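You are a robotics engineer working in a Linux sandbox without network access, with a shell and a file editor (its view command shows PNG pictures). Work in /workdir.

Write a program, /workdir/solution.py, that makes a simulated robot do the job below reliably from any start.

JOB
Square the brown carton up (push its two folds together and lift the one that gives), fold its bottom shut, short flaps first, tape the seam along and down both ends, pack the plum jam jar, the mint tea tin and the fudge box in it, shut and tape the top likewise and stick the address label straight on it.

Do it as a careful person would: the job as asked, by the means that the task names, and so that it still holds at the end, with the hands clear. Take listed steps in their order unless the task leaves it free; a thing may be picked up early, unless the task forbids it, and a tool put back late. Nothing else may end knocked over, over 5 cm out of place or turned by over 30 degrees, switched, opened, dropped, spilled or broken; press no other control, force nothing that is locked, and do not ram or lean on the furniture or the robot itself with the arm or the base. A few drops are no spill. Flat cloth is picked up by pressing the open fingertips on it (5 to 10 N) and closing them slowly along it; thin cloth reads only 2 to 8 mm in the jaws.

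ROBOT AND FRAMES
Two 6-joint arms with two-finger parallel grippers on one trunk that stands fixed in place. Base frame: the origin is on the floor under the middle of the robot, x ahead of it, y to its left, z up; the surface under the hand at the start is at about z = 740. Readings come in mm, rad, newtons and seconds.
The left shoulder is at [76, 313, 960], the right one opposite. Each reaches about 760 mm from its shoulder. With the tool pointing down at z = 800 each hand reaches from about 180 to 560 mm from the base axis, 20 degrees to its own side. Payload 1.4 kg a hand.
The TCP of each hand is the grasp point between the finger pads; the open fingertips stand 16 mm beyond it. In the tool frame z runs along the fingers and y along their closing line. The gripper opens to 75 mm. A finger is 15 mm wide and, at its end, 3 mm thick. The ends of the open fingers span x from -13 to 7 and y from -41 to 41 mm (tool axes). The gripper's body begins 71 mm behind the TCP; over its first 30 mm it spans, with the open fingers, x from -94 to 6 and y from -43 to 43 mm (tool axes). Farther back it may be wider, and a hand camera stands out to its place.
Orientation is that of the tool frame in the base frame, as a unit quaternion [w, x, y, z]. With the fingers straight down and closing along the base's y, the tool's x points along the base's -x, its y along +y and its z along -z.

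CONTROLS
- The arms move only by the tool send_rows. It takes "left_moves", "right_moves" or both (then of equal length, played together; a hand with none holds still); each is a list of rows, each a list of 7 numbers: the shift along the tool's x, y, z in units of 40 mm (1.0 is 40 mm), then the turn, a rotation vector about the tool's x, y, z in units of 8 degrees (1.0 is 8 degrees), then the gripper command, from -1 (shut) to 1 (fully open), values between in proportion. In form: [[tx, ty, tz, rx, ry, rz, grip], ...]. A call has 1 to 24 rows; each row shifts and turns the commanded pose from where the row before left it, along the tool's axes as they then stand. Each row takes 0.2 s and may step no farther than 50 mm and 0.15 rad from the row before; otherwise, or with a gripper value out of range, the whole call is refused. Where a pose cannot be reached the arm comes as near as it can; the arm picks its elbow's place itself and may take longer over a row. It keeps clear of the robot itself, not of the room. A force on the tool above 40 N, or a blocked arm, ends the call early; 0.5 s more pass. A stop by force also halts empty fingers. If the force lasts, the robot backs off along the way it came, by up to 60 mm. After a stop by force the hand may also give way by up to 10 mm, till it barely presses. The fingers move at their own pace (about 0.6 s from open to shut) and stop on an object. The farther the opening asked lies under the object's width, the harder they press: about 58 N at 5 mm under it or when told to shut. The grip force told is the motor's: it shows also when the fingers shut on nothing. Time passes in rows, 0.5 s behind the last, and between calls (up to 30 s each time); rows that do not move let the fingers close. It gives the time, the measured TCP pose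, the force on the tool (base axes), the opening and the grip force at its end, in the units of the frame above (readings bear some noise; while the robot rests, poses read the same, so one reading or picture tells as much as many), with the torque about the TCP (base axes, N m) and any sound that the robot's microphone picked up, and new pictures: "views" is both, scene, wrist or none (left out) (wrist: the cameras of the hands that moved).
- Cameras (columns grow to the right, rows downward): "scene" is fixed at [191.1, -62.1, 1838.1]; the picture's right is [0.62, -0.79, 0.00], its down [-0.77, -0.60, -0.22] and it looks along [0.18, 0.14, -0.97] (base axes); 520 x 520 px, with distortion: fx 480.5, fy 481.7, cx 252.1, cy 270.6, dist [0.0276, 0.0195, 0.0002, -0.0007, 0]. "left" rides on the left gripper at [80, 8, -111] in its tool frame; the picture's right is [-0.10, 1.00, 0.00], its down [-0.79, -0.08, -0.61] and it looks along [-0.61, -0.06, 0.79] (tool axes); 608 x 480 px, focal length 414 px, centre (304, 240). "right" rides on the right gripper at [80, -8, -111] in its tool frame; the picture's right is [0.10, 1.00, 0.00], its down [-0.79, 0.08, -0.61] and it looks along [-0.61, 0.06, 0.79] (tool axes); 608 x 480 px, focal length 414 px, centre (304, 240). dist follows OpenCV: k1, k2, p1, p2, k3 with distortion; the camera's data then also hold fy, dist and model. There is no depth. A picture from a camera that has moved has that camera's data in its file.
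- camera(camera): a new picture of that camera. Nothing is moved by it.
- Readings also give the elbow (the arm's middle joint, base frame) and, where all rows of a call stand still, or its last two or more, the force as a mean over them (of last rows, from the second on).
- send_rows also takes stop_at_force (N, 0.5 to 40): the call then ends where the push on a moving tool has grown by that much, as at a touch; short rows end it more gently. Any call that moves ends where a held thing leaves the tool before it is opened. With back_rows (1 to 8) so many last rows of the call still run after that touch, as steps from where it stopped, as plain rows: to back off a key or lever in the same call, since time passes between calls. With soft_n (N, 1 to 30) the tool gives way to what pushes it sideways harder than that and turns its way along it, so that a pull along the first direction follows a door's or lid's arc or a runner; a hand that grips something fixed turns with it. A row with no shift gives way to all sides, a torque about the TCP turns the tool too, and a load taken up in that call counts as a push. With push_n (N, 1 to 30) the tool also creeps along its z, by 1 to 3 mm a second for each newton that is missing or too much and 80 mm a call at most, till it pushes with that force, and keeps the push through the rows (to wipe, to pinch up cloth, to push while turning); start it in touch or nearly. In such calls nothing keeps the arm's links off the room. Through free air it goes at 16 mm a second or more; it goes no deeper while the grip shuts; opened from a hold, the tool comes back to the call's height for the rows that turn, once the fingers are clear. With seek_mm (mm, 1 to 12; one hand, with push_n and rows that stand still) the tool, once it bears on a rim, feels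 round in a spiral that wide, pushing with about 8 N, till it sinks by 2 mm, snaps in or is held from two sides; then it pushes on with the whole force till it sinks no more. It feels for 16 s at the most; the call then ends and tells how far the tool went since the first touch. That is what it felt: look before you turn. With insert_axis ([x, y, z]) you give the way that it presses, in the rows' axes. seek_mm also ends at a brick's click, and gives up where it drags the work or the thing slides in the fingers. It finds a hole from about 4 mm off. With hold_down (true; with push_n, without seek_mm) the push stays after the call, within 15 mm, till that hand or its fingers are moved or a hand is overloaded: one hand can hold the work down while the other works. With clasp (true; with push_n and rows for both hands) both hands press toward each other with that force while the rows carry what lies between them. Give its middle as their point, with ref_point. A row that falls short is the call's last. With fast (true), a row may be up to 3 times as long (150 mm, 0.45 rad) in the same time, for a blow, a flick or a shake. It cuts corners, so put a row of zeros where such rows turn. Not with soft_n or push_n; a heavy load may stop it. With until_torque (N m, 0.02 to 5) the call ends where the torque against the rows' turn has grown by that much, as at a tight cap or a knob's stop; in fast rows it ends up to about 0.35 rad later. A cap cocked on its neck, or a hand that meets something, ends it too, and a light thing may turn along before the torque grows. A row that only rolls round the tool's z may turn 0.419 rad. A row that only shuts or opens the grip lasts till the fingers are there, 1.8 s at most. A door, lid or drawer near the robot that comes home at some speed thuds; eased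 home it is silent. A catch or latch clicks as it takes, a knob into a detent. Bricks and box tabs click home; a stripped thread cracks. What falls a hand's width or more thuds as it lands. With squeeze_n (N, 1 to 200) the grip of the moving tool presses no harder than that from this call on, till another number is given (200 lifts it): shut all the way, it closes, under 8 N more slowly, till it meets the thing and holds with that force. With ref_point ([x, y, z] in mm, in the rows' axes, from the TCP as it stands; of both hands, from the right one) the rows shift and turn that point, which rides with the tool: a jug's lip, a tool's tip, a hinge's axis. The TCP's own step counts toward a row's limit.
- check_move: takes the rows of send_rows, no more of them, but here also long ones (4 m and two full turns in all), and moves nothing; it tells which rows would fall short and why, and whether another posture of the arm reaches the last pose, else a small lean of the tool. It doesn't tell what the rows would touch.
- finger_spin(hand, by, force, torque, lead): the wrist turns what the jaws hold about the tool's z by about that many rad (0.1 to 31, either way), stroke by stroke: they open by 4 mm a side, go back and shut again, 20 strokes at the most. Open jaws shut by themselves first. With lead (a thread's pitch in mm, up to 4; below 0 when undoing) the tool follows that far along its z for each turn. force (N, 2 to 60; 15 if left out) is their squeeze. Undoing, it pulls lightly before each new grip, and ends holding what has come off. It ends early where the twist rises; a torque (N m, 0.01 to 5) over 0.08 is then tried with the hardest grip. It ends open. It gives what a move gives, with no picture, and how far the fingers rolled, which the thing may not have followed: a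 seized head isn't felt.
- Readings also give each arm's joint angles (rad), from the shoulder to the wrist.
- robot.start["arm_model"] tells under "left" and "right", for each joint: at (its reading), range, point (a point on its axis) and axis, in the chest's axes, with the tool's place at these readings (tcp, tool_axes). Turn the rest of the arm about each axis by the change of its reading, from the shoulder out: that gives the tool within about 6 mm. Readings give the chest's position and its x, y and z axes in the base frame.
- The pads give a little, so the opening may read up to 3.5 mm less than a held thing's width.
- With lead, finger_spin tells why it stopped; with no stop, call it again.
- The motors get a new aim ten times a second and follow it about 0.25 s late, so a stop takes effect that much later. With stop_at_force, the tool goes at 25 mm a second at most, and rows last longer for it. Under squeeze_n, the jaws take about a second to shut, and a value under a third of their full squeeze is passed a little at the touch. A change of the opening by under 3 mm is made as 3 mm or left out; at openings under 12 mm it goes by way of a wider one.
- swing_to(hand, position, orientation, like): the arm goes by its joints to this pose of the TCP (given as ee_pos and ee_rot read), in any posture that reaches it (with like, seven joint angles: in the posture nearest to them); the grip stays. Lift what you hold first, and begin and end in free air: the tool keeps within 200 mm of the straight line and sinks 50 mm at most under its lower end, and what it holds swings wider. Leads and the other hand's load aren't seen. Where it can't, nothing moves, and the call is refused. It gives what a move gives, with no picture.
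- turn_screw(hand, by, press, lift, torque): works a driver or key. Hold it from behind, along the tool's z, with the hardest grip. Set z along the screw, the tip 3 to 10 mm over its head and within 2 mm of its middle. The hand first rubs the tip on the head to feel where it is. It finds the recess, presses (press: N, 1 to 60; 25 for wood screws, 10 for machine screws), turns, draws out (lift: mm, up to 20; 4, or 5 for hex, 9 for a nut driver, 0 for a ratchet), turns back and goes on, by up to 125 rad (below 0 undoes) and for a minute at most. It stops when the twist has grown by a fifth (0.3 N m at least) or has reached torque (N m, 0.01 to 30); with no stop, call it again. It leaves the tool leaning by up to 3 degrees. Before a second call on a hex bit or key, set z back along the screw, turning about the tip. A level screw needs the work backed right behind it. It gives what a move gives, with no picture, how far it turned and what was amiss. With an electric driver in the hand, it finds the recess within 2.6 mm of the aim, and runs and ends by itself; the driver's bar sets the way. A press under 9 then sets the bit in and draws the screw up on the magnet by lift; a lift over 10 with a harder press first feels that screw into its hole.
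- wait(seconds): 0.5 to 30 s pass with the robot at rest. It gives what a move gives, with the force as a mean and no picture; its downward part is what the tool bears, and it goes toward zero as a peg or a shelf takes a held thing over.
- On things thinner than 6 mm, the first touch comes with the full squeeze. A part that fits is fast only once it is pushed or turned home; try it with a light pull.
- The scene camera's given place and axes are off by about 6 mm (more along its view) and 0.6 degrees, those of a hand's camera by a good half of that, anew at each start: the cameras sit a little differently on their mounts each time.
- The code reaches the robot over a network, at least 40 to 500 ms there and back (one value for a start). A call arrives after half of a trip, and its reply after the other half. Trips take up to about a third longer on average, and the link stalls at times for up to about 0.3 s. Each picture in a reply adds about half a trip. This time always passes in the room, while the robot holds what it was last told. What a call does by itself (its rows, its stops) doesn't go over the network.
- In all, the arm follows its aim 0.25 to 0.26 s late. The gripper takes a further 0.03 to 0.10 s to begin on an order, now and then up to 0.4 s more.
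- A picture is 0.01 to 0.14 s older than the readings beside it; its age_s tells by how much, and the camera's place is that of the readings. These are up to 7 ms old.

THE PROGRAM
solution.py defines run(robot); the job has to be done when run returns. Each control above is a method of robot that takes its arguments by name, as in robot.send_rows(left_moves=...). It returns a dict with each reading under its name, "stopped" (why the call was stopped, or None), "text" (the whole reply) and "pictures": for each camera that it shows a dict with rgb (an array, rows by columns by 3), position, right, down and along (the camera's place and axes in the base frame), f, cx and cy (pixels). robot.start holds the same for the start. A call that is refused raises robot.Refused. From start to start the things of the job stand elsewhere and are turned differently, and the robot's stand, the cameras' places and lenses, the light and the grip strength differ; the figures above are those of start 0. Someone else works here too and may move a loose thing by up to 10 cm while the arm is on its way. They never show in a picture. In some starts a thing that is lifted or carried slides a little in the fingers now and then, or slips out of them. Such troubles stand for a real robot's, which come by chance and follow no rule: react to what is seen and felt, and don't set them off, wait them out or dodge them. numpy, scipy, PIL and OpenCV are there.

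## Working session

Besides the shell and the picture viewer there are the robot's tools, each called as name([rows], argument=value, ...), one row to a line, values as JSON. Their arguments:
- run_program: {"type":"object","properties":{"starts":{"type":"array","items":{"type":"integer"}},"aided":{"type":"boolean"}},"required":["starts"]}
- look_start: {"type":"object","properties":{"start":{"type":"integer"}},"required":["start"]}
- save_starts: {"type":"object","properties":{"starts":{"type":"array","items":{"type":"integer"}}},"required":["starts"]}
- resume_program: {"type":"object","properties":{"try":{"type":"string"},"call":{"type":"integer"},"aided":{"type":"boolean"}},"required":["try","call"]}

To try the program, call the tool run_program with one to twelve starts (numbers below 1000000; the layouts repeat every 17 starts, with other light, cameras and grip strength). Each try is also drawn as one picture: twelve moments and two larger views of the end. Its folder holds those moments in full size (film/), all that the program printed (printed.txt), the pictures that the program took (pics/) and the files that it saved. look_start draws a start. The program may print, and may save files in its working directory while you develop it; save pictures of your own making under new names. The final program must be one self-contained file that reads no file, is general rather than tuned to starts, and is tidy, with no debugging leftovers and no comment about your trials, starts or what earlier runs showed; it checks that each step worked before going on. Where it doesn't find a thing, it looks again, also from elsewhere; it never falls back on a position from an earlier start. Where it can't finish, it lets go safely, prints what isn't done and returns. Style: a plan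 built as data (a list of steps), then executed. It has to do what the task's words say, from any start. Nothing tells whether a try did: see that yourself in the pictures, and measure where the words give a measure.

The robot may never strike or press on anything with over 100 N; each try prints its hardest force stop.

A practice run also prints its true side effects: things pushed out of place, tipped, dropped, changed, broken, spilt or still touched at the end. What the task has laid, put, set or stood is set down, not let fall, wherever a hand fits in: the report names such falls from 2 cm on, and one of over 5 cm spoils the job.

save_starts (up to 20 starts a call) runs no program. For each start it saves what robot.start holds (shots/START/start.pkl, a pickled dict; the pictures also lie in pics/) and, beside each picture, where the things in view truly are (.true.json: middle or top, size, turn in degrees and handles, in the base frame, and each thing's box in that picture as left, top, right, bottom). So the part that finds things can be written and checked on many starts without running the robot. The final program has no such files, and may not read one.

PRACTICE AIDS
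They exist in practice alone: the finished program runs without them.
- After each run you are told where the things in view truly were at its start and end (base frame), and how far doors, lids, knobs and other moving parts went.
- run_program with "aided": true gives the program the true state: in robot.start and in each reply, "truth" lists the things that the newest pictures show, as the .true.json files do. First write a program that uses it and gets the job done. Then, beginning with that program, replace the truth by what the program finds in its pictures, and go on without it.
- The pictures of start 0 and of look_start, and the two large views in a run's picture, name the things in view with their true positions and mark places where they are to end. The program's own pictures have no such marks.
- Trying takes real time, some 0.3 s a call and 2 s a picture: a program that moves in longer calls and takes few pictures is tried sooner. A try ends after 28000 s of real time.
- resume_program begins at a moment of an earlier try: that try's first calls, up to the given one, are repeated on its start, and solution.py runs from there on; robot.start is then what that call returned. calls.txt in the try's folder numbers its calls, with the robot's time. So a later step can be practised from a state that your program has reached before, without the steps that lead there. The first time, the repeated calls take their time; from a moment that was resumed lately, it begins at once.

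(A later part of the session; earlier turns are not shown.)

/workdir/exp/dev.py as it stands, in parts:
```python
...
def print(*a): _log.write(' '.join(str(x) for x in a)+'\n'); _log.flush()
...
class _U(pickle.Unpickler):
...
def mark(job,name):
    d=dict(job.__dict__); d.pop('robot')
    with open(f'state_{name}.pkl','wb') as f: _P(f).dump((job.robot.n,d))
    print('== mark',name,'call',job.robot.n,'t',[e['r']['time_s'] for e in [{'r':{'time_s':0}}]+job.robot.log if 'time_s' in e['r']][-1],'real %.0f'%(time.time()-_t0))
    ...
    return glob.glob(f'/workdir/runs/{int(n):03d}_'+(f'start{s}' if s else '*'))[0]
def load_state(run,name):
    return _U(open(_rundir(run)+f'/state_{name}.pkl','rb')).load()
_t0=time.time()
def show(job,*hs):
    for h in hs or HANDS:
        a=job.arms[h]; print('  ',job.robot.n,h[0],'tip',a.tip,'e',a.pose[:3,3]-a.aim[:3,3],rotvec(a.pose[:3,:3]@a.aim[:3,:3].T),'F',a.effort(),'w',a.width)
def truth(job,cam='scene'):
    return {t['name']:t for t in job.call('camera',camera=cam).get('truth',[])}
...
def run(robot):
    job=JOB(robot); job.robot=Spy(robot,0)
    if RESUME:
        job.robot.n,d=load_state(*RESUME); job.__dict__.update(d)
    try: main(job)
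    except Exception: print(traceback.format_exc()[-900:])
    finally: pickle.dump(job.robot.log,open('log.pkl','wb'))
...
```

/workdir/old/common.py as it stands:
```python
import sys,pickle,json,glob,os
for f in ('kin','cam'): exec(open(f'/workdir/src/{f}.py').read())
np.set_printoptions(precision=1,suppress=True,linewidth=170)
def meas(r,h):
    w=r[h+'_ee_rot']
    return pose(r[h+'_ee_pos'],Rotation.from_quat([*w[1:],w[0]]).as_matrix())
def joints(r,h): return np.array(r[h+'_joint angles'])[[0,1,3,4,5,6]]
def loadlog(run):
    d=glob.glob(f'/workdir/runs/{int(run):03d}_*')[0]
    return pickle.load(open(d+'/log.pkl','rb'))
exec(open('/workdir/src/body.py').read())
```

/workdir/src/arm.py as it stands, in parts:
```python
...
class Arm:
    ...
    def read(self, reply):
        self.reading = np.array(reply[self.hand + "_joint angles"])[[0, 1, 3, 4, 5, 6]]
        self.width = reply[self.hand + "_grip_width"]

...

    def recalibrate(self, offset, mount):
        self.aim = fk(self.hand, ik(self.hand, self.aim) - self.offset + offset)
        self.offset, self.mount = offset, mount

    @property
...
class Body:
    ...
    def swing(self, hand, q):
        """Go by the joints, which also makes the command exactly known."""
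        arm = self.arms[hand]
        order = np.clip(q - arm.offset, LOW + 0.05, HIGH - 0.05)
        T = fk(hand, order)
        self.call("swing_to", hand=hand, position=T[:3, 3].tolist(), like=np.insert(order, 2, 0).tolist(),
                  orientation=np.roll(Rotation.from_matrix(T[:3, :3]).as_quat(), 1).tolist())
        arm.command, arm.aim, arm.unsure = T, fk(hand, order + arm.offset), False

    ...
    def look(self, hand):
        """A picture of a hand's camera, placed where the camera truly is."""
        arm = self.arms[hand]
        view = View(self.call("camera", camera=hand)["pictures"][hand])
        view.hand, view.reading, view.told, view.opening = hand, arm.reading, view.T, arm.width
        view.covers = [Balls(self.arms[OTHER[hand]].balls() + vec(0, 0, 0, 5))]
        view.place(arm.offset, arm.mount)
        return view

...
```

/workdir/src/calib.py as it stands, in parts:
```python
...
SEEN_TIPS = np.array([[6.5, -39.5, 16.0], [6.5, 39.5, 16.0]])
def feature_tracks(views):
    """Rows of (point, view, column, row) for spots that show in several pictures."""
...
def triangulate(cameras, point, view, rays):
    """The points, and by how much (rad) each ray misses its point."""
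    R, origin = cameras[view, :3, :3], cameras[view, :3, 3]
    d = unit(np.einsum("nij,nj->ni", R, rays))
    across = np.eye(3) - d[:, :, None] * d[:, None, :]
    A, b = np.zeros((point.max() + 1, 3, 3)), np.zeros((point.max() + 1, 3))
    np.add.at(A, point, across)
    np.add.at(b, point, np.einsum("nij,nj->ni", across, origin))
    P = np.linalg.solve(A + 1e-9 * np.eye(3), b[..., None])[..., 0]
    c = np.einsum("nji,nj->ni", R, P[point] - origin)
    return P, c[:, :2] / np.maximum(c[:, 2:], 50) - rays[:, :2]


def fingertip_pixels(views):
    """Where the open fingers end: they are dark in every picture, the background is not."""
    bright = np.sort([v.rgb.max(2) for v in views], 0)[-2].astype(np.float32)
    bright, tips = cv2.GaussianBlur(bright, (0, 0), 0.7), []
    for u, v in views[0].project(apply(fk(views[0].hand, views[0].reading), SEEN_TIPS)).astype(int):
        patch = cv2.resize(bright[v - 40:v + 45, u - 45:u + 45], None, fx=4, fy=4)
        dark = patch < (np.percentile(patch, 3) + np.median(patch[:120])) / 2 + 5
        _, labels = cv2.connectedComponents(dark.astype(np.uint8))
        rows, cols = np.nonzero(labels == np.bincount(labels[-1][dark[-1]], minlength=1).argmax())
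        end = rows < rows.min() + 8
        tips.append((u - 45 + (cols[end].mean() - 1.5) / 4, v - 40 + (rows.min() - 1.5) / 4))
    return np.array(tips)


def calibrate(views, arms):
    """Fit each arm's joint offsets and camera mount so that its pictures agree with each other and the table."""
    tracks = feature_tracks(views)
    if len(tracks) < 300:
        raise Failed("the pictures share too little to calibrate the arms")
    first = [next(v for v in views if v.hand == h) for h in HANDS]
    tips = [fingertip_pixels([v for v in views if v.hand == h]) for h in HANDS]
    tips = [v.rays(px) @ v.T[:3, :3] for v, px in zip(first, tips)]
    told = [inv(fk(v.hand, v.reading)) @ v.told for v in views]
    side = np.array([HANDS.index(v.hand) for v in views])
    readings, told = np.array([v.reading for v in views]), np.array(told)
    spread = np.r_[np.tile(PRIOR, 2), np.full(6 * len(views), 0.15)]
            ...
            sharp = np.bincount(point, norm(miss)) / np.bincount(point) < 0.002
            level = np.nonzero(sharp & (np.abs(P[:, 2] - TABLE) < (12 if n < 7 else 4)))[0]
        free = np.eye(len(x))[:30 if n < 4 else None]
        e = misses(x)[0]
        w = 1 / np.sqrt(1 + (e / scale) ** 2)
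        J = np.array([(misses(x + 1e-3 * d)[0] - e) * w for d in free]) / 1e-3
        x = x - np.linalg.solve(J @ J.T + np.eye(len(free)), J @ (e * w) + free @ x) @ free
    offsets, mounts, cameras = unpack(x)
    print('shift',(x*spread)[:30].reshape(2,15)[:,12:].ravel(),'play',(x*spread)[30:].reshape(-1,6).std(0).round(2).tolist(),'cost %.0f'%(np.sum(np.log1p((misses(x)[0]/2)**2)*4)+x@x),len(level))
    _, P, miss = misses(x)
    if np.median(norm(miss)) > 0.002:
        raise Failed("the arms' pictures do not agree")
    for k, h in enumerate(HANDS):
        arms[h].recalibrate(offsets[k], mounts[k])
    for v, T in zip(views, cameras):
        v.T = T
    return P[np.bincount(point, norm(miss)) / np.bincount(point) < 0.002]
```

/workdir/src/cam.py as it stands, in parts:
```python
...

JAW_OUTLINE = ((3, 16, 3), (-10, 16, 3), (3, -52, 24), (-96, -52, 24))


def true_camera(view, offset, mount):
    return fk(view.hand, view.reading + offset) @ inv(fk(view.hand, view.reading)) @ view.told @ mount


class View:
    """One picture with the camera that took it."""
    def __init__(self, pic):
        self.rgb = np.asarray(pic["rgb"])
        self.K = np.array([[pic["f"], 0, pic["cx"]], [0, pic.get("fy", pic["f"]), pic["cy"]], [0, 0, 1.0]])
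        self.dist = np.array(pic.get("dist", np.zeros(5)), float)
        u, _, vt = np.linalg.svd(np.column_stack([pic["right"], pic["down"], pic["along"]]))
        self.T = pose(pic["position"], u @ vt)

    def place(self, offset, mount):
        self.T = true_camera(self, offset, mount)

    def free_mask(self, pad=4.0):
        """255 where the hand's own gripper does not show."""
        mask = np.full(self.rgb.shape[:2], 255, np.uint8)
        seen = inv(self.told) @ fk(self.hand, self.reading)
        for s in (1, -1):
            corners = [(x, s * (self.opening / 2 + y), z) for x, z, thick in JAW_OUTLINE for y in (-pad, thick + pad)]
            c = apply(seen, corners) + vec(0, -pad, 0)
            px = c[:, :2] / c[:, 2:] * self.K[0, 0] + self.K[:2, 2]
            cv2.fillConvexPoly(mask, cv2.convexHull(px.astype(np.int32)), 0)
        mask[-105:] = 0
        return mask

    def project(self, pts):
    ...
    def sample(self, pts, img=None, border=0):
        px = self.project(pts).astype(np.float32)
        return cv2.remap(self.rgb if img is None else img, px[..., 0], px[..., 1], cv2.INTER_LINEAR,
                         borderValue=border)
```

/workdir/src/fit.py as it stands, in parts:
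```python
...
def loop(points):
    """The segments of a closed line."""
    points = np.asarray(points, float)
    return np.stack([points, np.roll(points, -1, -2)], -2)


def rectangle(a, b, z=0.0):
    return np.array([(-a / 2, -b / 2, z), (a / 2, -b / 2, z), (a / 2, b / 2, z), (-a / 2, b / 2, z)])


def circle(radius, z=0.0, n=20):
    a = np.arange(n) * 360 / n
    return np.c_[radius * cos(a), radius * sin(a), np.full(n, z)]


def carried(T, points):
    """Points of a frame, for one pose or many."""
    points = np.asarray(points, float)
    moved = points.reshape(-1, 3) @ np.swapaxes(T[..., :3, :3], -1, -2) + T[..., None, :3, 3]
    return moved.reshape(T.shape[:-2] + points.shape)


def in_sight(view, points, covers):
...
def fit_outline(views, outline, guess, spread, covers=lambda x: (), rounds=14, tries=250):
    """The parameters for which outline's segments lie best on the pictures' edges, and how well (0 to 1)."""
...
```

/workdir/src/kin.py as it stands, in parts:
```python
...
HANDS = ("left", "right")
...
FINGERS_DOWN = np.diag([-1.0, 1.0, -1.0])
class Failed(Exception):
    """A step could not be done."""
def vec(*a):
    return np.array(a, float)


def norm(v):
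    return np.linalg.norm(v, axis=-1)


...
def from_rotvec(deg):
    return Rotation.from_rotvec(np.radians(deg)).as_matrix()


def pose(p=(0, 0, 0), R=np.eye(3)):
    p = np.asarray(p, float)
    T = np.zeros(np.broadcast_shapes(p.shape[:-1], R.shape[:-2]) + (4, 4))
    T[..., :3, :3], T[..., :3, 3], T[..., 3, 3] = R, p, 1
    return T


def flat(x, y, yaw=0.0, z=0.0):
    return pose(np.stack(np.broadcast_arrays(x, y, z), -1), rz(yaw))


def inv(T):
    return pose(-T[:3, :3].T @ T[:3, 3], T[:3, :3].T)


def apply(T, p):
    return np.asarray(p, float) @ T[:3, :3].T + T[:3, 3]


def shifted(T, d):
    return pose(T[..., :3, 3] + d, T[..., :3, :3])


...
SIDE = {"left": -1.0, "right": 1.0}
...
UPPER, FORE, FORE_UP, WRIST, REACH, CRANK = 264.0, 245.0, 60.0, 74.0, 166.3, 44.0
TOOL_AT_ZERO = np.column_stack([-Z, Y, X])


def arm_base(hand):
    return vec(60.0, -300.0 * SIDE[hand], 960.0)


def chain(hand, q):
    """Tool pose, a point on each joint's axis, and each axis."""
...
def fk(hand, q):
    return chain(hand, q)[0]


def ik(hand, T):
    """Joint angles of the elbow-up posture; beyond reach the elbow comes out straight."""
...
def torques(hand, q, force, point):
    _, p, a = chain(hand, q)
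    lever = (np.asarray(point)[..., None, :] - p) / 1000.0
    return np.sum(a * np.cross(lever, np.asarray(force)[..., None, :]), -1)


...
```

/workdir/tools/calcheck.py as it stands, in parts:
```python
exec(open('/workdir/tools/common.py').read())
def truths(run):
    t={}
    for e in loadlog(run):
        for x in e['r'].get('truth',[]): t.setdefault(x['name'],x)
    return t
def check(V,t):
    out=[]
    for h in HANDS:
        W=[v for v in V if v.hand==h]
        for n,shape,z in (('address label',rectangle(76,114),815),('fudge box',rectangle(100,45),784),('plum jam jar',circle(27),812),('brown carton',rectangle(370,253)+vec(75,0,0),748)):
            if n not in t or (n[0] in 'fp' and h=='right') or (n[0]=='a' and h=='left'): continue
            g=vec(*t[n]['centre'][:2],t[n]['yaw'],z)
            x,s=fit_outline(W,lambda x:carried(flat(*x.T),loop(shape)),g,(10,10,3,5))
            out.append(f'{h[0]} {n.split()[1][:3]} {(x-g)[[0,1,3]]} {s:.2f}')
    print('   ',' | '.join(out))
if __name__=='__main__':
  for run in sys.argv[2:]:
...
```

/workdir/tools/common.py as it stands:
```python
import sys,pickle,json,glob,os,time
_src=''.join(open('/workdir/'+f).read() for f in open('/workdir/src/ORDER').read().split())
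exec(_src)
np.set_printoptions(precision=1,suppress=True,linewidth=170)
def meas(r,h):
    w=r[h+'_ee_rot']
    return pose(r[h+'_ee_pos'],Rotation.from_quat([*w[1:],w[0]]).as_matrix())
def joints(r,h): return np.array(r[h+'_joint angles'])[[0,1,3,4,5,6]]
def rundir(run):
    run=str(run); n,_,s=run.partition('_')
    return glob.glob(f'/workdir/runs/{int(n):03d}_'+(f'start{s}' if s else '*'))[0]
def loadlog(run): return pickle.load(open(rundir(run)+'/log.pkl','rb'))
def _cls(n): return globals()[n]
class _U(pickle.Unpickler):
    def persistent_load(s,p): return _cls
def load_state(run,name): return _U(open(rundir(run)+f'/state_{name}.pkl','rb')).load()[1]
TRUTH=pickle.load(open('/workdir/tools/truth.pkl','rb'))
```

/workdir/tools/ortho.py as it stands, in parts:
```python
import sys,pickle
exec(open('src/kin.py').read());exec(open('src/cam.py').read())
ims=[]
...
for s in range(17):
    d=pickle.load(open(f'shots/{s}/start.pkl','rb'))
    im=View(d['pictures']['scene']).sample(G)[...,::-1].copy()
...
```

View /tmp/o.png

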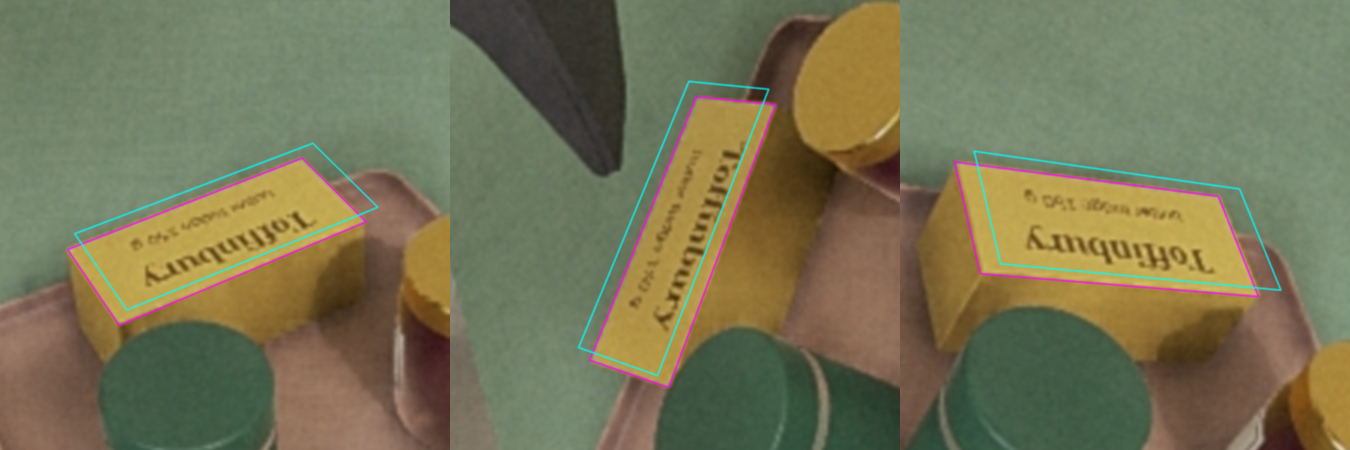

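```bash
cd /workdir && cat > /tmp/an.py <<'E'
import sys; sys.argv=['x']
__name__='x'
exec(open('/workdir/tools/calcheck.py').read())
def prep(run):
    d=load_state(run,'pics'); V=d['views']; t=truths(run)
    for v in V: v.covers=getattr(v,'covers',[])
    tr=feature_tracks(V); tips=[fingertip_pixels([v for v in V if v.hand==h]) for h in HANDS]
    P=calibrate(V,d['arms']); A=[]
    for h in HANDS:
        W=[v for v in V if v.hand==h]
        for n,shape,z in (('address label',rectangle(76,114),815),('fudge box',rectangle(100,45),784),('plum jam jar',circle(27),812),('brown carton',rectangle(370,253)+vec(75,0,0),748)):
            if n not in t or (n[0] in 'fp' and h=='right'): continue
            g=vec(*t[n]['centre'][:2],t[n]['yaw'],z); O=lambda x:carried(flat(*x.T),loop(shape))
            x,s=fit_outline(W,O,g,(10,10,3,5))
            for v in W:
                if in_sight(v,carried(flat(*x),shape),()).mean()<0.7: continue
                y,s=fit_outline([v],O,x,(2,2,1,2))
                c=shape.mean(0)
                if s>0.4: A.append((V.index(v),*apply(flat(*g),c),*v.project(apply(flat(*y),c))))
    return dict(V=V,tr=tr,tips=tips,A=np.array(A))
for r in ('18_10','18_4','18_2'):
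    D=prep(r); print(len(D['A']))
    for v in D['V']: v.rgb=v.rgb[:1,:1]; v.covers=[]
    D['V']=[v.__dict__ for v in D['V']]
    pickle.dump(D,open(f'/tmp/D{r}.pkl','wb'))
E
python3 /tmp/an.py | grep -v shift
cat > /tmp/an2.py <<'E'
exec(open('/workdir/tools/common.py').read())
def grav(h,q):
    T,p,a=chain(h,q); F=lambda m:vec(0,0,-9.81*m)
    t=torques(h,q,F(0.7),apply(T,vec(-35,0,-85)))
    t[:5]+=torques(h,q,F(0.35),p[4])[:5]; t[:4]+=torques(h,q,F(0.4),p[3])[:4]*[1,1,1,0]
    t[:3]+=torques(h,q,F(0.6),(p[2]+p[3])/2)[:3]; t[:2]+=torques(h,q,F(1.0),(p[1]+p[2]*2)/3)[:2]
    return t
def solve(r,tilt,g,anch=1,shift=8):
    D=pickle.load(open(f'/tmp/D{r}.pkl','rb')); V=D['V']; tr=D['tr']; A=D['A']; K=V[0]['K']
    side=np.array([HANDS.index(v['hand']) for v in V]); Q=np.array([v['reading'] for v in V])
    told=np.array([inv(fk(v['hand'],v['reading']))@v['told'] for v in V]); G=np.array([grav(v['hand'],v['reading']) for v in V])
    N=lambda px:np.c_[(px+.5-K[:2,2])/K[0,0],np.ones(len(px))]
    point,view=np.unique(tr[:,0],return_inverse=True)[1],tr[:,1].astype(int); rays=N(tr[:,2:]); tips=[N(t) for t in D['tips']]
    sp=np.r_[np.tile([3,2,2,3,3,3,3,3,4,.3,.3,.3,shift,shift,shift,tilt,tilt],2),np.array([.2,.2,1,1,1])*g,np.full(6*len(V),.13)]
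    B=np.array([arm_base(h) for h in HANDS])
    def un(x):
        y=x*sp; o=y[:34].reshape(2,17); q=Q+np.radians(o[side,:6]+y[39:].reshape(-1,6)+G*np.r_[0,y[34:39]])
        T=np.where(side[:,None,None],fk('right',q),fk('left',q)); M=pose(o[:,6:9],from_rotvec(o[:,9:12]))
        W=pose(B+o[:,12:15],from_rotvec(np.c_[o[:,15:17],[0,0]]))@pose(-B)
        return W[side]@T@told@M[side],M,W
    def res(x):
        C,M,_=un(x); P,m=triangulate(C,point,view,rays); i=A[:,0].astype(int)
        c=np.einsum('nji,nj->ni',C[i,:3,:3],A[:,1:4]-C[i,:3,3])
        seen=[apply(inv(told[side==k][0]@M[k]),vec([6,-39.4,16],[6,39.8,16])) for k in (0,1)]
        f=np.vstack([s[:,:2]/s[:,2:]-t[:,:2] for s,t in zip(seen,tips)])
        return np.r_[(c[:,:2]/c[:,2:]-N(A[:,4:])[:,:2]).ravel()/.002*anch,m.ravel()/.0012,f.ravel()/.003]
    x=np.zeros(len(sp))
    for n,sc in enumerate((20,10,6,4,3,2,2,2,2,2)):
        free=np.eye(len(x))[:39 if n<4 else None]; e=res(x); w=1/np.sqrt(1+(e/sc)**2)
        J=np.array([(res(x+1e-3*d)-e)*w for d in free])/1e-3
        x=x-np.linalg.solve(J@J.T+np.eye(len(free)),J@(e*w)+free@x)@free
    y=x*sp; e=res(x)
    print(r,'cost %.0f'%(np.sum(np.log1p((e/2)**2)*4)+x@x),'anch %.1f'%e[:2*len(A)].std(),'g',y[34:39].round(2).tolist(),'play',y[39:].reshape(-1,6).std(0).round(2).tolist())
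    for k in (0,1):
        o=y[17*k:17*k+17]; h=HANDS[k]; W=un(x)[2][k]
        d=[(W@fk(h,q+np.radians(o[:6]+gg*np.r_[0,y[34:39]])))[:3,3]-fk(h,q)[:3,3] for q,gg in zip(Q[side==k],G[side==k])]
        print('    q',o[:6],'base',o[12:],'tcp err',np.mean(d,0),np.std(d,0))
for r in ('18_10','18_4','18_2'):
    solve(r,1e-3,1e-3); solve(r,2,1e-3); solve(r,1e-3,1)
E
python3 /tmp/an2.py
```

```text
14
10
14
18_10 cost 9746 anch 0.8 g [0.0, 0.0, 0.0, 0.0, 0.0] play [0.09, 0.05, 0.05, 0.08, 0.11, 0.08]
    q [ 0.2 -0.2  0.9 -4.  -0.4  2.1] base [-11.7   4.4   7.1   0.    0. ] tcp err [-3.5 -0.3  8.8] [3.7 3.5 4.7]
    q [-0.1  0.7 -0.1  2.9 -0.4  0.9] base [11.6 -1.4  3.7 -0.  -0. ] tcp err [ 2.4 -1.6 -2.8] [1.6 4.3 4. ]
18_10 cost 9772 anch 0.6 g [0.0, 0.0, 0.0, 0.0, 0.0] play [0.12, 0.07, 0.08, 0.08, 0.14, 0.11]
    q [-0.   0.3  0.6 -4.2 -0.4  2.2] base [-18.4   3.3   4.1   0.4  -0.9] tcp err [-8.4 -1.   9.4] [3.6 4.2 5. ]
    q [ 0.4  1.4 -0.1  2.7 -0.5  0.7] base [ 9.  -6.7 -2.   0.6 -1.1] tcp err [-0.3 -3.9 -4.2] [1.6 3.7 3. ]
18_10 cost 9724 anch 0.9 g [0.01, -0.0, 0.35, 0.91, 0.95] play [0.09, 0.04, 0.04, 0.06, 0.06, 0.07]
    q [ 0.1 -0.2  1.1 -4.2 -0.4  2.1] base [-10.1   4.2   9.3   0.    0. ] tcp err [-2.6 -0.4  9.3] [4.  3.6 4.4]
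    q [-0.   0.5  0.2  2.7 -0.4  1. ] base [13.2 -1.6  5.3  0.  -0. ] tcp err [ 3.  -1.7 -2.3] [1.3 4.5 4.3]
18_4 cost 14799 anch 0.8 g [0.0, 0.0, 0.0, 0.0, -0.0] play [0.11, 0.08, 0.08, 0.1, 0.09, 0.12]
    q [ 0.9 -0.6  0.9 -3.9  2.6 -3.3] base [-12.7  -3.6   4.   -0.    0. ] tcp err [-3.2 -4.1  7.9] [3.6 4.3 5.2]
    q [0.5 0.4 0.5 2.4 1.9 0.7] base [12.7  0.8  3.2  0.  -0. ] tcp err [ 3.8 -1.7 -4. ] [2.4 4.  4.1]
18_4 cost 14772 anch 0.7 g [0.0, 0.0, 0.0, 0.0, 0.0] play [0.11, 0.08, 0.09, 0.09, 0.1, 0.09]
    q [ 0.9 -0.7  1.  -4.   2.7 -3.5] base [-11.5  -3.1   4.   -0.5   0.2] tcp err [-2.1 -3.   7.3] [3.6 4.2 6.2]
    q [0.4 0.6 0.4 2.2 2.  0.4] base [12.1  2.6  4.9  0.3  0. ] tcp err [ 4.  -1.2 -3.6] [2.6 3.9 4.1]
18_4 cost 14788 anch 0.8 g [0.03, 0.05, 0.29, 0.39, -0.12] play [0.1, 0.08, 0.07, 0.08, 0.07, 0.12]
    q [ 0.9 -0.7  0.7 -4.   2.6 -3.3] base [-12.5  -3.8   5.1  -0.    0. ] tcp err [-2.9 -4.1  8.2] [3.8 4.5 5. ]
    q [0.6 0.1 0.4 2.2 1.9 0.7] base [13.4  0.6  3.9  0.  -0. ] tcp err [ 4.1 -1.7 -3.9] [2.3 4.  4.3]
18_2 cost 11323 anch 0.5 g [0.0, 0.0, 0.0, 0.0, 0.0] play [0.09, 0.07, 0.06, 0.07, 0.09, 0.08]
    q [ 0.7  0.1  0.3 -0.4  1.6 -0.8] base [2.7 0.2 4.7 0.  0. ] tcp err [ 3.1 -0.1  2.7] [0.6 0.8 1.5]
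    q [-0.1  0.4 -0.1 -2.   0.5  0.4] base [-6.7  0.9  5.2  0.  -0. ] tcp err [0.4 0.5 5.3] [1.1 3.2 2. ]
18_2 cost 11318 anch 0.5 g [0.0, 0.0, 0.0, 0.0, 0.0] play [0.09, 0.07, 0.06, 0.06, 0.09, 0.08]
    q [ 0.6 -0.2  0.3 -0.4  1.6 -0.8] base [ 2.  -0.9  4.8  0.2  0.1] tcp err [ 2.5 -0.6  3. ] [0.7 0.7 1.5]
    q [-0.   0.6 -0.1 -2.   0.5  0.4] base [-6.6 -0.1  3.9  0.2 -0.3] tcp err [ 0.4 -0.1  4.7] [1.1 3.2 2.2]
18_2 cost 11312 anch 0.5 g [0.06, 0.03, 0.25, 0.5, 0.94] play [0.09, 0.05, 0.05, 0.06, 0.08, 0.07]
    q [ 0.7 -0.3  0.2 -0.5  1.5 -0.8] base [3.5 0.1 6.  0.  0. ] tcp err [ 3.6 -0.1  3.2] [0.8 0.8 1.5]
    q [-0.   0.1 -0.  -2.1  0.6  0.5] base [-6.1  1.1  6.9  0.  -0. ] tcp err [0.5 0.6 6. ] [1.3 3.1 1.9]
```

```bash
cd /workdir && python3 - <<'E'
import re
def sub(f,*pairs):
    s=open(f).read()
    for a,b in zip(pairs[::2],pairs[1::2]):
        assert a in s,(f,a); s=s.replace(a,b)
    open(f,'w').write(s)
sub('src/kin.py','''def arm_base(hand):
    return vec(60.0, -300.0 * SIDE[hand], 960.0)
''','''def arm_base(hand):
    return vec(60.0, -300.0 * SIDE[hand], 960.0) + BASE_SHIFT[hand]
''','TOOL_AT_ZERO = np.column_stack([-Z, Y, X])\n','TOOL_AT_ZERO = np.column_stack([-Z, Y, X])\nBASE_SHIFT = {hand: np.zeros(3) for hand in HANDS}  # set by the calibration\n')
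sub('src/cam.py','''def true_camera(view, offset, mount):
    return fk(view.hand, view.reading + offset) @ inv(fk(view.hand, view.reading)) @ view.told @ mount


''','','''    def place(self, offset, mount):
        self.T = true_camera(self, offset, mount)

''','','''        seen = inv(self.told) @ fk(self.hand, self.reading)
''','','apply(seen, corners)','apply(inv(self.held), corners)',
'''        self.T = pose(pic["position"], u @ vt)
''','''        self.T = pose(pic["position"], u @ vt)
        self.hand, self.covers = None, []
''','''        for s in (1, -1):
            corners''','''        if not self.hand:
            return mask
        for s in (1, -1):
            corners''','((3, 16, 3), (-10, 16, 3), (3, -52, 24), (-96, -52, 24))','((8, 18, 3), (-12, 18, 3), (8, -52, 24), (-96, -52, 24))')
sub('src/arm.py','''    def recalibrate(self, offset, mount):
        self.aim = fk(self.hand, ik(self.hand, self.aim) - self.offset + offset)
        self.offset, self.mount = offset, mount
''','''    def recalibrate(self, offset, mount, shift):
        aim, command = ik(self.hand, self.aim) - self.offset, ik(self.hand, self.command)
        self.offset, self.mount, BASE_SHIFT[self.hand] = offset, mount, shift
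        self.aim, self.command = fk(self.hand, aim + offset), fk(self.hand, command)
''','position=T[:3, 3].tolist(), like=np.insert(order, 2, 0).tolist(),\n','position=(T[:3, 3] - BASE_SHIFT[hand]).tolist(),\n                  like=np.insert(order, 2, 0).tolist(),\n',
'''        view.hand, view.reading, view.told, view.opening = hand, arm.reading, view.T, arm.width
''','''        view.hand, view.reading, view.opening = hand, arm.reading, arm.width
        view.held = inv(shifted(fk(hand, arm.reading), -BASE_SHIFT[hand])) @ view.T
        view.T = arm.pose @ view.held @ arm.mount
''','        view.place(arm.offset, arm.mount)\n','')
s=open('src/calib.py').read()
s=s[:s.index('def calibrate')]
s=re.sub(r'PRIOR.*\nTIPW.*\nSEEN_TIPS.*\n','''SEEN_TIPS = np.array([[6.0, -39.4, 16.0], [6.0, 39.6, 16.0]])
DOUBT = [0.6, 0.5, 0.5, 3, 3, 3, 3, 3, 4, 0.3, 0.3, 0.3, 3, 3, 4]  # joints, camera place and turn, arm's place
PLAY = 0.13
''',s)
s=s.replace("views[0].project(apply(fk(views[0].hand, views[0].reading), SEEN_TIPS))","views[0].project(apply(views[0].T @ inv(views[0].held), SEEN_TIPS))")
s+='''def calibrate(views, arms, tracks, heights=()):
    """Fit each arm's offsets so that its pictures agree with each other; the last points have known heights."""
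    if len(tracks) < 300:
        raise Failed("the pictures share too little to calibrate the arms")
    side = np.array([HANDS.index(v.hand) for v in views])
    readings, held, K = np.array([v.reading for v in views]), np.array([v.held for v in views]), views[0].K
    point, view = np.unique(tracks[:, 0], return_inverse=True)[1], tracks[:, 1].astype(int)
    rays = np.c_[(tracks[:, 2:] + 0.5 - K[:2, 2]) / K[0, 0], np.ones(len(tracks))]
    tips = [(fingertip_pixels([v for v in views if v.hand == h]) + 0.5 - K[:2, 2]) / K[0, 0] for h in HANDS]
    rest = [ik(h, pose(arm_base(h) + vec(300, 0, -50), FINGERS_DOWN)) for h in HANDS]
    spread = np.r_[DOUBT, DOUBT, np.full(6 * len(views), PLAY)]

    def unpack(x):
        own, play = (x * spread)[:30].reshape(2, 15), (x * spread)[30:].reshape(-1, 6)
        offsets, mounts = np.radians(own[:, :6]), pose(own[:, 6:9], from_rotvec(own[:, 9:12]))
        shifts = own[:, 12:] + [(fk(h, q) - fk(h, q + o))[:3, 3] + 3 * Z for h, q, o in zip(HANDS, rest, offsets)]
        q = readings + offsets[side] + np.radians(play)
        tools = [shifted(fk(h, q), shift - BASE_SHIFT[h]) for h, shift in zip(HANDS, shifts)]
        return offsets, mounts, shifts, np.where(side[:, None, None], tools[1], tools[0]) @ held @ mounts[side]

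    def misses(x):
        _, mounts, _, cameras = unpack(x)
        P, miss = triangulate(cameras, point, view, rays)
        seen = [apply(inv(held[side == k][0] @ mounts[k]), SEEN_TIPS) for k in (0, 1)]
        fingers = np.vstack([c[:, :2] / c[:, 2:] - t for c, t in zip(seen, tips)])
        return np.r_[miss.ravel() / 0.0012, fingers.ravel() / 0.003, P[len(P) - len(heights):, 2] - heights], P, miss

    x = np.zeros(len(spread))
    for n, scale in enumerate((20, 10, 6, 4, 3, 2, 2, 2)):
        free = np.eye(len(x))[:30 if n < 4 else None]
        e = misses(x)[0]
        w = 1 / np.sqrt(1 + (e / scale) ** 2)
        J = np.array([(misses(x + 1e-3 * d)[0] - e) * w for d in free]) / 1e-3
        x = x - np.linalg.solve(J @ J.T + np.eye(len(free)), J @ (e * w) + free @ x) @ free
    _, P, miss = misses(x)
    if np.median(norm(miss)) > 0.002:
        raise Failed("the arms' pictures do not agree")
    offsets, mounts, shifts, cameras = unpack(x)
    for k, h in enumerate(HANDS):
        arms[h].recalibrate(offsets[k], mounts[k], shifts[k])
    for v, T in zip(views, cameras):
        v.T = T
    return P[np.bincount(point, norm(miss)) / np.bincount(point) < 0.002]


def landmark_tracks(views, tracks, things):
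    """The tracks with the middles of level outlines added, and the heights of those."""
    heights = []
    for shape, place in things:
        def outline(x):
            return carried(flat(*x.T), loop(shape))

        rows = []
        for hand in HANDS:
            own = [v for v in views if v.hand == hand and in_sight(v, apply(flat(*place), shape), ()).mean() > 0.7]
            if not own:
                continue
            near = fit_outline(own, outline, place, (5, 5, 2, 5))[0]
            for view in own:
                x, score = fit_outline([view], outline, near, (2, 2, 1, 2), rounds=8)
                if score > 0.4:
                    rows.append((tracks[:, 0].max() + 1, views.index(view), *view.project(flat(*x)[:3, 3])))
        if len(rows) > 1:
            tracks, heights = np.vstack([tracks, rows]), heights + [place[3]]
    return tracks, heights
'''
open('src/calib.py','w').write(s)
sub('exp/dev.py',"d=dict(job.__dict__); d.pop('robot')","d=dict(job.__dict__); d.pop('robot'); d['_base']=dict(BASE_SHIFT)","job.__dict__.update(d)","job.__dict__.update(d); BASE_SHIFT.update(d['_base'])")
sub('tools/common.py',"def load_state(run,name): return _U(open(rundir(run)+f'/state_{name}.pkl','rb')).load()[1]","""def load_state(run,name):
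    d=_U(open(rundir(run)+f'/state_{name}.pkl','rb')).load()[1]
    BASE_SHIFT.update(d.get('_base',{h:np.zeros(3) for h in HANDS}))
    for v in d.get('views',[]):
        if not hasattr(v,'held'): v.held=inv(fk(v.hand,v.reading))@v.told; v.covers=[]
    return d""")
s=open('tools/calcheck.py').read()
s=s[:s.index("if __name__")]+'''def marks(t):
    return [(shape,vec(*apply(flat(*t[n]['centre'][:2],t[n]['yaw']),(dx,0,0))[:2],t[n]['yaw'],z)) for n,shape,z,dx in (('address label',rectangle(76,114),815,0),('fudge box',rectangle(100,45),784,0),('plum jam jar',circle(27),812,0),('mint tea tin',circle(25.5),814,0),('brown carton',rectangle(370,253),748,75)) if n in t]
if __name__=='__main__':
  for run in sys.argv[2:]:
    d=load_state(run,'pics'); V=d['views']; t=truths(run)
    exec(sys.argv[1])
    tr=feature_tracks(V)
    calibrate(V,d['arms'],tr); check(V,t)
    tr,hs=landmark_tracks(V,tr,marks(t)); calibrate(V,d['arms'],tr,hs); check(V,t)
    for h,a in d['arms'].items(): print(run,h,np.degrees(a.offset),a.mount[:3,3],BASE_SHIFT[h],len(hs))
'''
open('tools/calcheck.py','w').write(s)
E
time python3 tools/calcheck.py "" 18_10 18_4 18_2
```

```text
    l box [ 0.4  0.9 -1.1] 0.66 | l jam [ 3.8  0.7 -5. ] 0.63 | l car [-4.1 -3.2  2.2] 0.53 | r lab [-0.7 -1.3  2.9] 0.72 | r car [-3.  -0.5  1.1] 0.49
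    l box [0.3 1.6 0.4] 0.66 | l jam [ 3.5  1.4 -3.3] 0.63 | l car [-3.4 -2.5  2.3] 0.54 | r lab [-0.7 -1.   2.8] 0.72 | r car [-2.5 -0.1  1.7] 0.50
18_10 left [-0.   0.2  0.5 -4.  -0.4  2. ] [ 3.8 -2.4  0.5] [-13.9   3.6   8.1] 5
18_10 right [ 0.1  0.5  0.1  2.8 -0.4  0.9] [-3.1  3.1  0.5] [12.3 -3.5  4.4] 5
    l box [-1.4  0.8  0.9] 0.81 | l jam [ 1.5  3.3 -6. ] 0.56 | l car [-0.4  2.2  5.2] 0.54 | r lab [-0.6 -0.1  1.4] 0.74 | r car [-1.1  1.   1.4] 0.50
    l box [-1.5  1.   0.7] 0.81 | l jam [ 1.7  3.4 -6.8] 0.57 | l car [-0.5  2.5  4.5] 0.53 | r lab [-0.6 -0.2  0.7] 0.73 | r car [-0.6 -2.3  2.3] 0.51
18_4 left [ 0.6 -0.3  0.4 -3.7  2.7 -3.3] [-2.3  0.6  6.4] [-13.5  -5.7   4.3] 4
18_4 right [0.6 0.2 0.4 2.5 1.9 0.8] [-1.9  0.2 -1. ] [12.7  0.5  2.6] 4
    l box [-0.3  0.9 -2.5] 0.70 | l jam [-0.4  0.3 -3.4] 0.53 | l car [-2.8  2.7  3.5] 0.51 | r lab [-2.8  0.1  3.4] 0.72 | r car [-5.5 -0.8  3.4] 0.43
    l box [-1.   1.4 -1. ] 0.70 | l jam [-0.6  0.7 -2. ] 0.53 | l car [-2.9  2.5  4.4] 0.50 | r lab [-1.9  0.7  1.9] 0.72 | r car [-4.4 -0.5  2.6] 0.43
18_2 left [ 0.3 -0.1  0.3 -0.3  1.7 -1. ] [-1.2  2.5  4.6] [-1.3 -3.1  3.1] 5
18_2 right [-0.2  0.7 -0.3 -1.6  0.3  0.2] [-0.1 -2.1 -0.7] [-6.5  0.6  7.8] 5
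real	0m29.667s
user	0m39.066s
sys	0m0.902s
```

```bash
cd /workdir && python3 - <<'E'
s=open('src/calib.py').read()
s=s[:s.index('\n\ndef landmark_tracks')]
s=s.replace('''def calibrate(views, arms, tracks, heights=()):
    """Fit each arm's offsets so that its pictures agree with each other; the last points have known heights."""
''','''def calibrate(views, arms):
    """Fit each arm's offsets so that all pictures agree; gives the points that they share."""
    tracks = feature_tracks(views)
''').replace(", P[len(P) - len(heights):, 2] - heights]","]")
open('src/calib.py','w').write(s)
s=open('tools/calcheck.py').read()
s=s.replace("    tr=feature_tracks(V)\n    calibrate(V,d['arms'],tr); check(V,t)\n    tr,hs=landmark_tracks(V,tr,marks(t)); calibrate(V,d['arms'],tr,hs); check(V,t)\n","    calibrate(V,d['arms']); check(V,t)\n").replace(",len(hs))",")")
open('tools/calcheck.py','w').write(s)
E
cat exp/e2.py exp/e3.py exp/e4.py | cut -c1-200; python3 - <<'E'
import pickle
T=pickle.load(open('/workdir/tools/truth.pkl','rb'))
t=T[4]
for n in ('brown carton left wall','brown carton back bottom flap','brown carton left bottom flap','blue tape gun'): print(t.get(n))
E
python3 tools/crop.py 2>&1 | tail -1; cat tools/crop.py | head -5; cat tools/mont.py | head -4
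```

```text
def main(B):
    h='right'
    g=vec(351,-447,769)
    def look(t,d,yaw,lean,up=20):
        T=aim(t,d,yaw,lean,up); print(margin(h,T))
        if margin(h,T)>0.02: B.go(right=T,views='wrist',hold=2)
    tip=g+vec(115,0,0)
    look(g,330,0,-10,22)
    look(tip,250,0,-20,22)
    look(tip,230,-20,-10,22)
    look(tip,250,-90,-10,22)
    look(g,330,-90,-10,22)
    look(g,280,-100,15,22)
    look(tip,250,-100,20,22)
    look(tip,280,0,-10,22)
    look(tip,250,70,-15,22)
    look(tip,250,90,10,22)
    look(g,300,90,10,22)
    look(g,330,0,-10,22)
    # pick up
    H=vec(257,-461,769)
    B.go(right=pose(H+vec(0,0,100),down(5,0)),views='wrist')
    B.go(right=pose(H+vec(0,0,0),down(5,0)),views='wrist',step=15)
    B.setgrip(h,-1,views='wrist')
    B.go(right=pose(H+vec(0,0,200),down(5,0)),views='both',step=15)
    B.truth('gun')
    B.go(right=pose((330,-100,950),down(70,0)),views='both')
    B.truth('gun')
    B.go(left=aim(vec(380,20,940),330,-70,25,25),views='both')
    B.go(right=pose((330,-100,950),rot(vec(.34,.94,0),0)@down(70,20)),views='both')
    B.cam('left')
def main(B):
    # left camera looks horizontally at the right hand
    B.go(right=pose((400,-130,900),down(0,0)))
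    for lean in (40,):
        T=aim(vec(380,-130,980),400,-70,lean,25); print(T[:3,3],margin('left',T),ik('left',T))
    best=None
    for yaw in range(-90,-30,5):
      for lean in range(30,80,5):
        T=aim(vec(380,-130,970),400,yaw,lean,20)
        m=margin('left',T)
        if m>0.1 and (best is None or abs(lean-65)+abs(yaw+70)<best[0]): best=(abs(lean-65)+abs(yaw+70),yaw,lean,T)
    print(best)
    B.swing('left',best[3])
    y0=best[1]
    for g in (1,-1):
        for yaw in (y0+90,y0+180,y0+135,y0+45,y0):
            R=down(yaw,0)
            T=pose(vec(380,-130,900)+R@vec(44,0,0),R)
            B.go(right=T,grip=g,hold=2); B.cam('left')
    B.go(right=B.cmd['right'],grip=-1,views='wrist')
F=pose((449,54,0),rot(Z,-3))   # front wall centre; y along the wall
RL=rot(X,-35)@down(0,30); RR=rot(X,12)@down(10,38)
yA=112; yB=-263
L=lambda y,z:F@tipT((0,y,z),RL)
R=lambda y,z:F@tipT((0,y,z),RR)
def main(B):
    obstacles(10)
    B.go(left=L(yA+15,830),right=R(yB-12,830),grip=-1)
    B.go(left=L(yA+15,765),right=R(yB-12,765))
    B.go(left=L(yA+15,725),step=4,stop_at_force=5)
    B.go(right=R(yB-12,725),step=4,stop_at_force=5)
    zl=apply(B.at('left'),vec(-2,0,16))[2];zr=apply(B.at('right'),vec(-2,0,16))[2]
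    print('touch',zl,zr)
    B.go(left=L(yA+15,zl+1),right=R(yB-12,zr+1))
    B.go(left=L(yA-10,zl+1),right=R(yB+14,zr+1),step=4,views='both',hold=2)
    B.angles()
    for phi in (10,25,45,70,90,105):
        a=np.radians(phi)
        B.go(right=R(yB+14+150*(1-np.cos(a)),zr+2+150*np.sin(a)*(1-0.1*phi/90)),step=8,views='scene',hold=2)
        B.show('',['left']);B.angles()
    P=B.cmd['right']
    for d in (20,40,70,100):
        B.go(right=shifted(P,vec(0,-d,0)),step=8,views='scene',hold=2);B.angles()
    B.call('wait',seconds=10);B.cam('scene');B.angles()
None
{'name': 'brown carton back bottom flap', 'centre': [306.0, -54.0, 751.0], 'handles': [[275.0, -89.0, 751.0]], 'moves': 'turns', 'axis': [-0.04, -1.0, 0.0], 'pivot': [344.0, -56.0, 751.0], 'now': 0.0, 'shut_open': [90.0, 0.0]}
None
{'name': 'blue tape gun', 'centre': [351.0, -447.0, 769.0], 'size': [307.0, 125.0, 58.0], 'yaw': -2.0, 'tilt': 0, 'foot_top_z': [740.0, 798.0], 'handles': [[257.0, -461.0, 769.0]]}
IndexError: list index out of range
#!/usr/bin/env python3
# crop.py out cols scale file:x0,y0,w,h ...   (coordinates in the 180-turned picture for hand cameras)
import sys,cv2,numpy as np,os
out,cols,sc=sys.argv[1],int(sys.argv[2]),float(sys.argv[3])
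ims=[]
#!/usr/bin/env python3
# mont.py out cols scale files...
import sys,cv2,numpy as np,os
out,cols,sc=sys.argv[1],int(sys.argv[2]),float(sys.argv[3])
```

```bash
cd /workdir && python3 - <<'E'
exec(open('/workdir/tools/common.py').read())
ims=[]
for s in range(17):
    st=pickle.load(open(f'shots/{s}/start.pkl','rb')); v=View(st['pictures']['scene'])
    xs,ys=np.meshgrid(np.arange(900,-150,-3.5),np.arange(650,-800,-3.5),indexing='ij')
    im=v.sample(np.dstack([xs,ys,0*xs+750])).copy()
    for x in range(0,900,200):
        for y in range(-600,601,200): cv2.circle(im,(int((650-y)/3.5),int((900-x)/3.5)),1,(255,0,0),-1)
    cv2.putText(im,str(s),(5,20),0,.7,(255,255,0),2); ims.append(im)
ims=[ims[i] for i in (0,1,2,3,4,5,6,7,8,9,10,11,12,13,14,15)]
cv2.imwrite('/tmp/o.png',np.vstack([np.hstack(ims[i:i+4]) for i in range(0,16,4)])[...,::-1])
E
```

```text
(no output)
```

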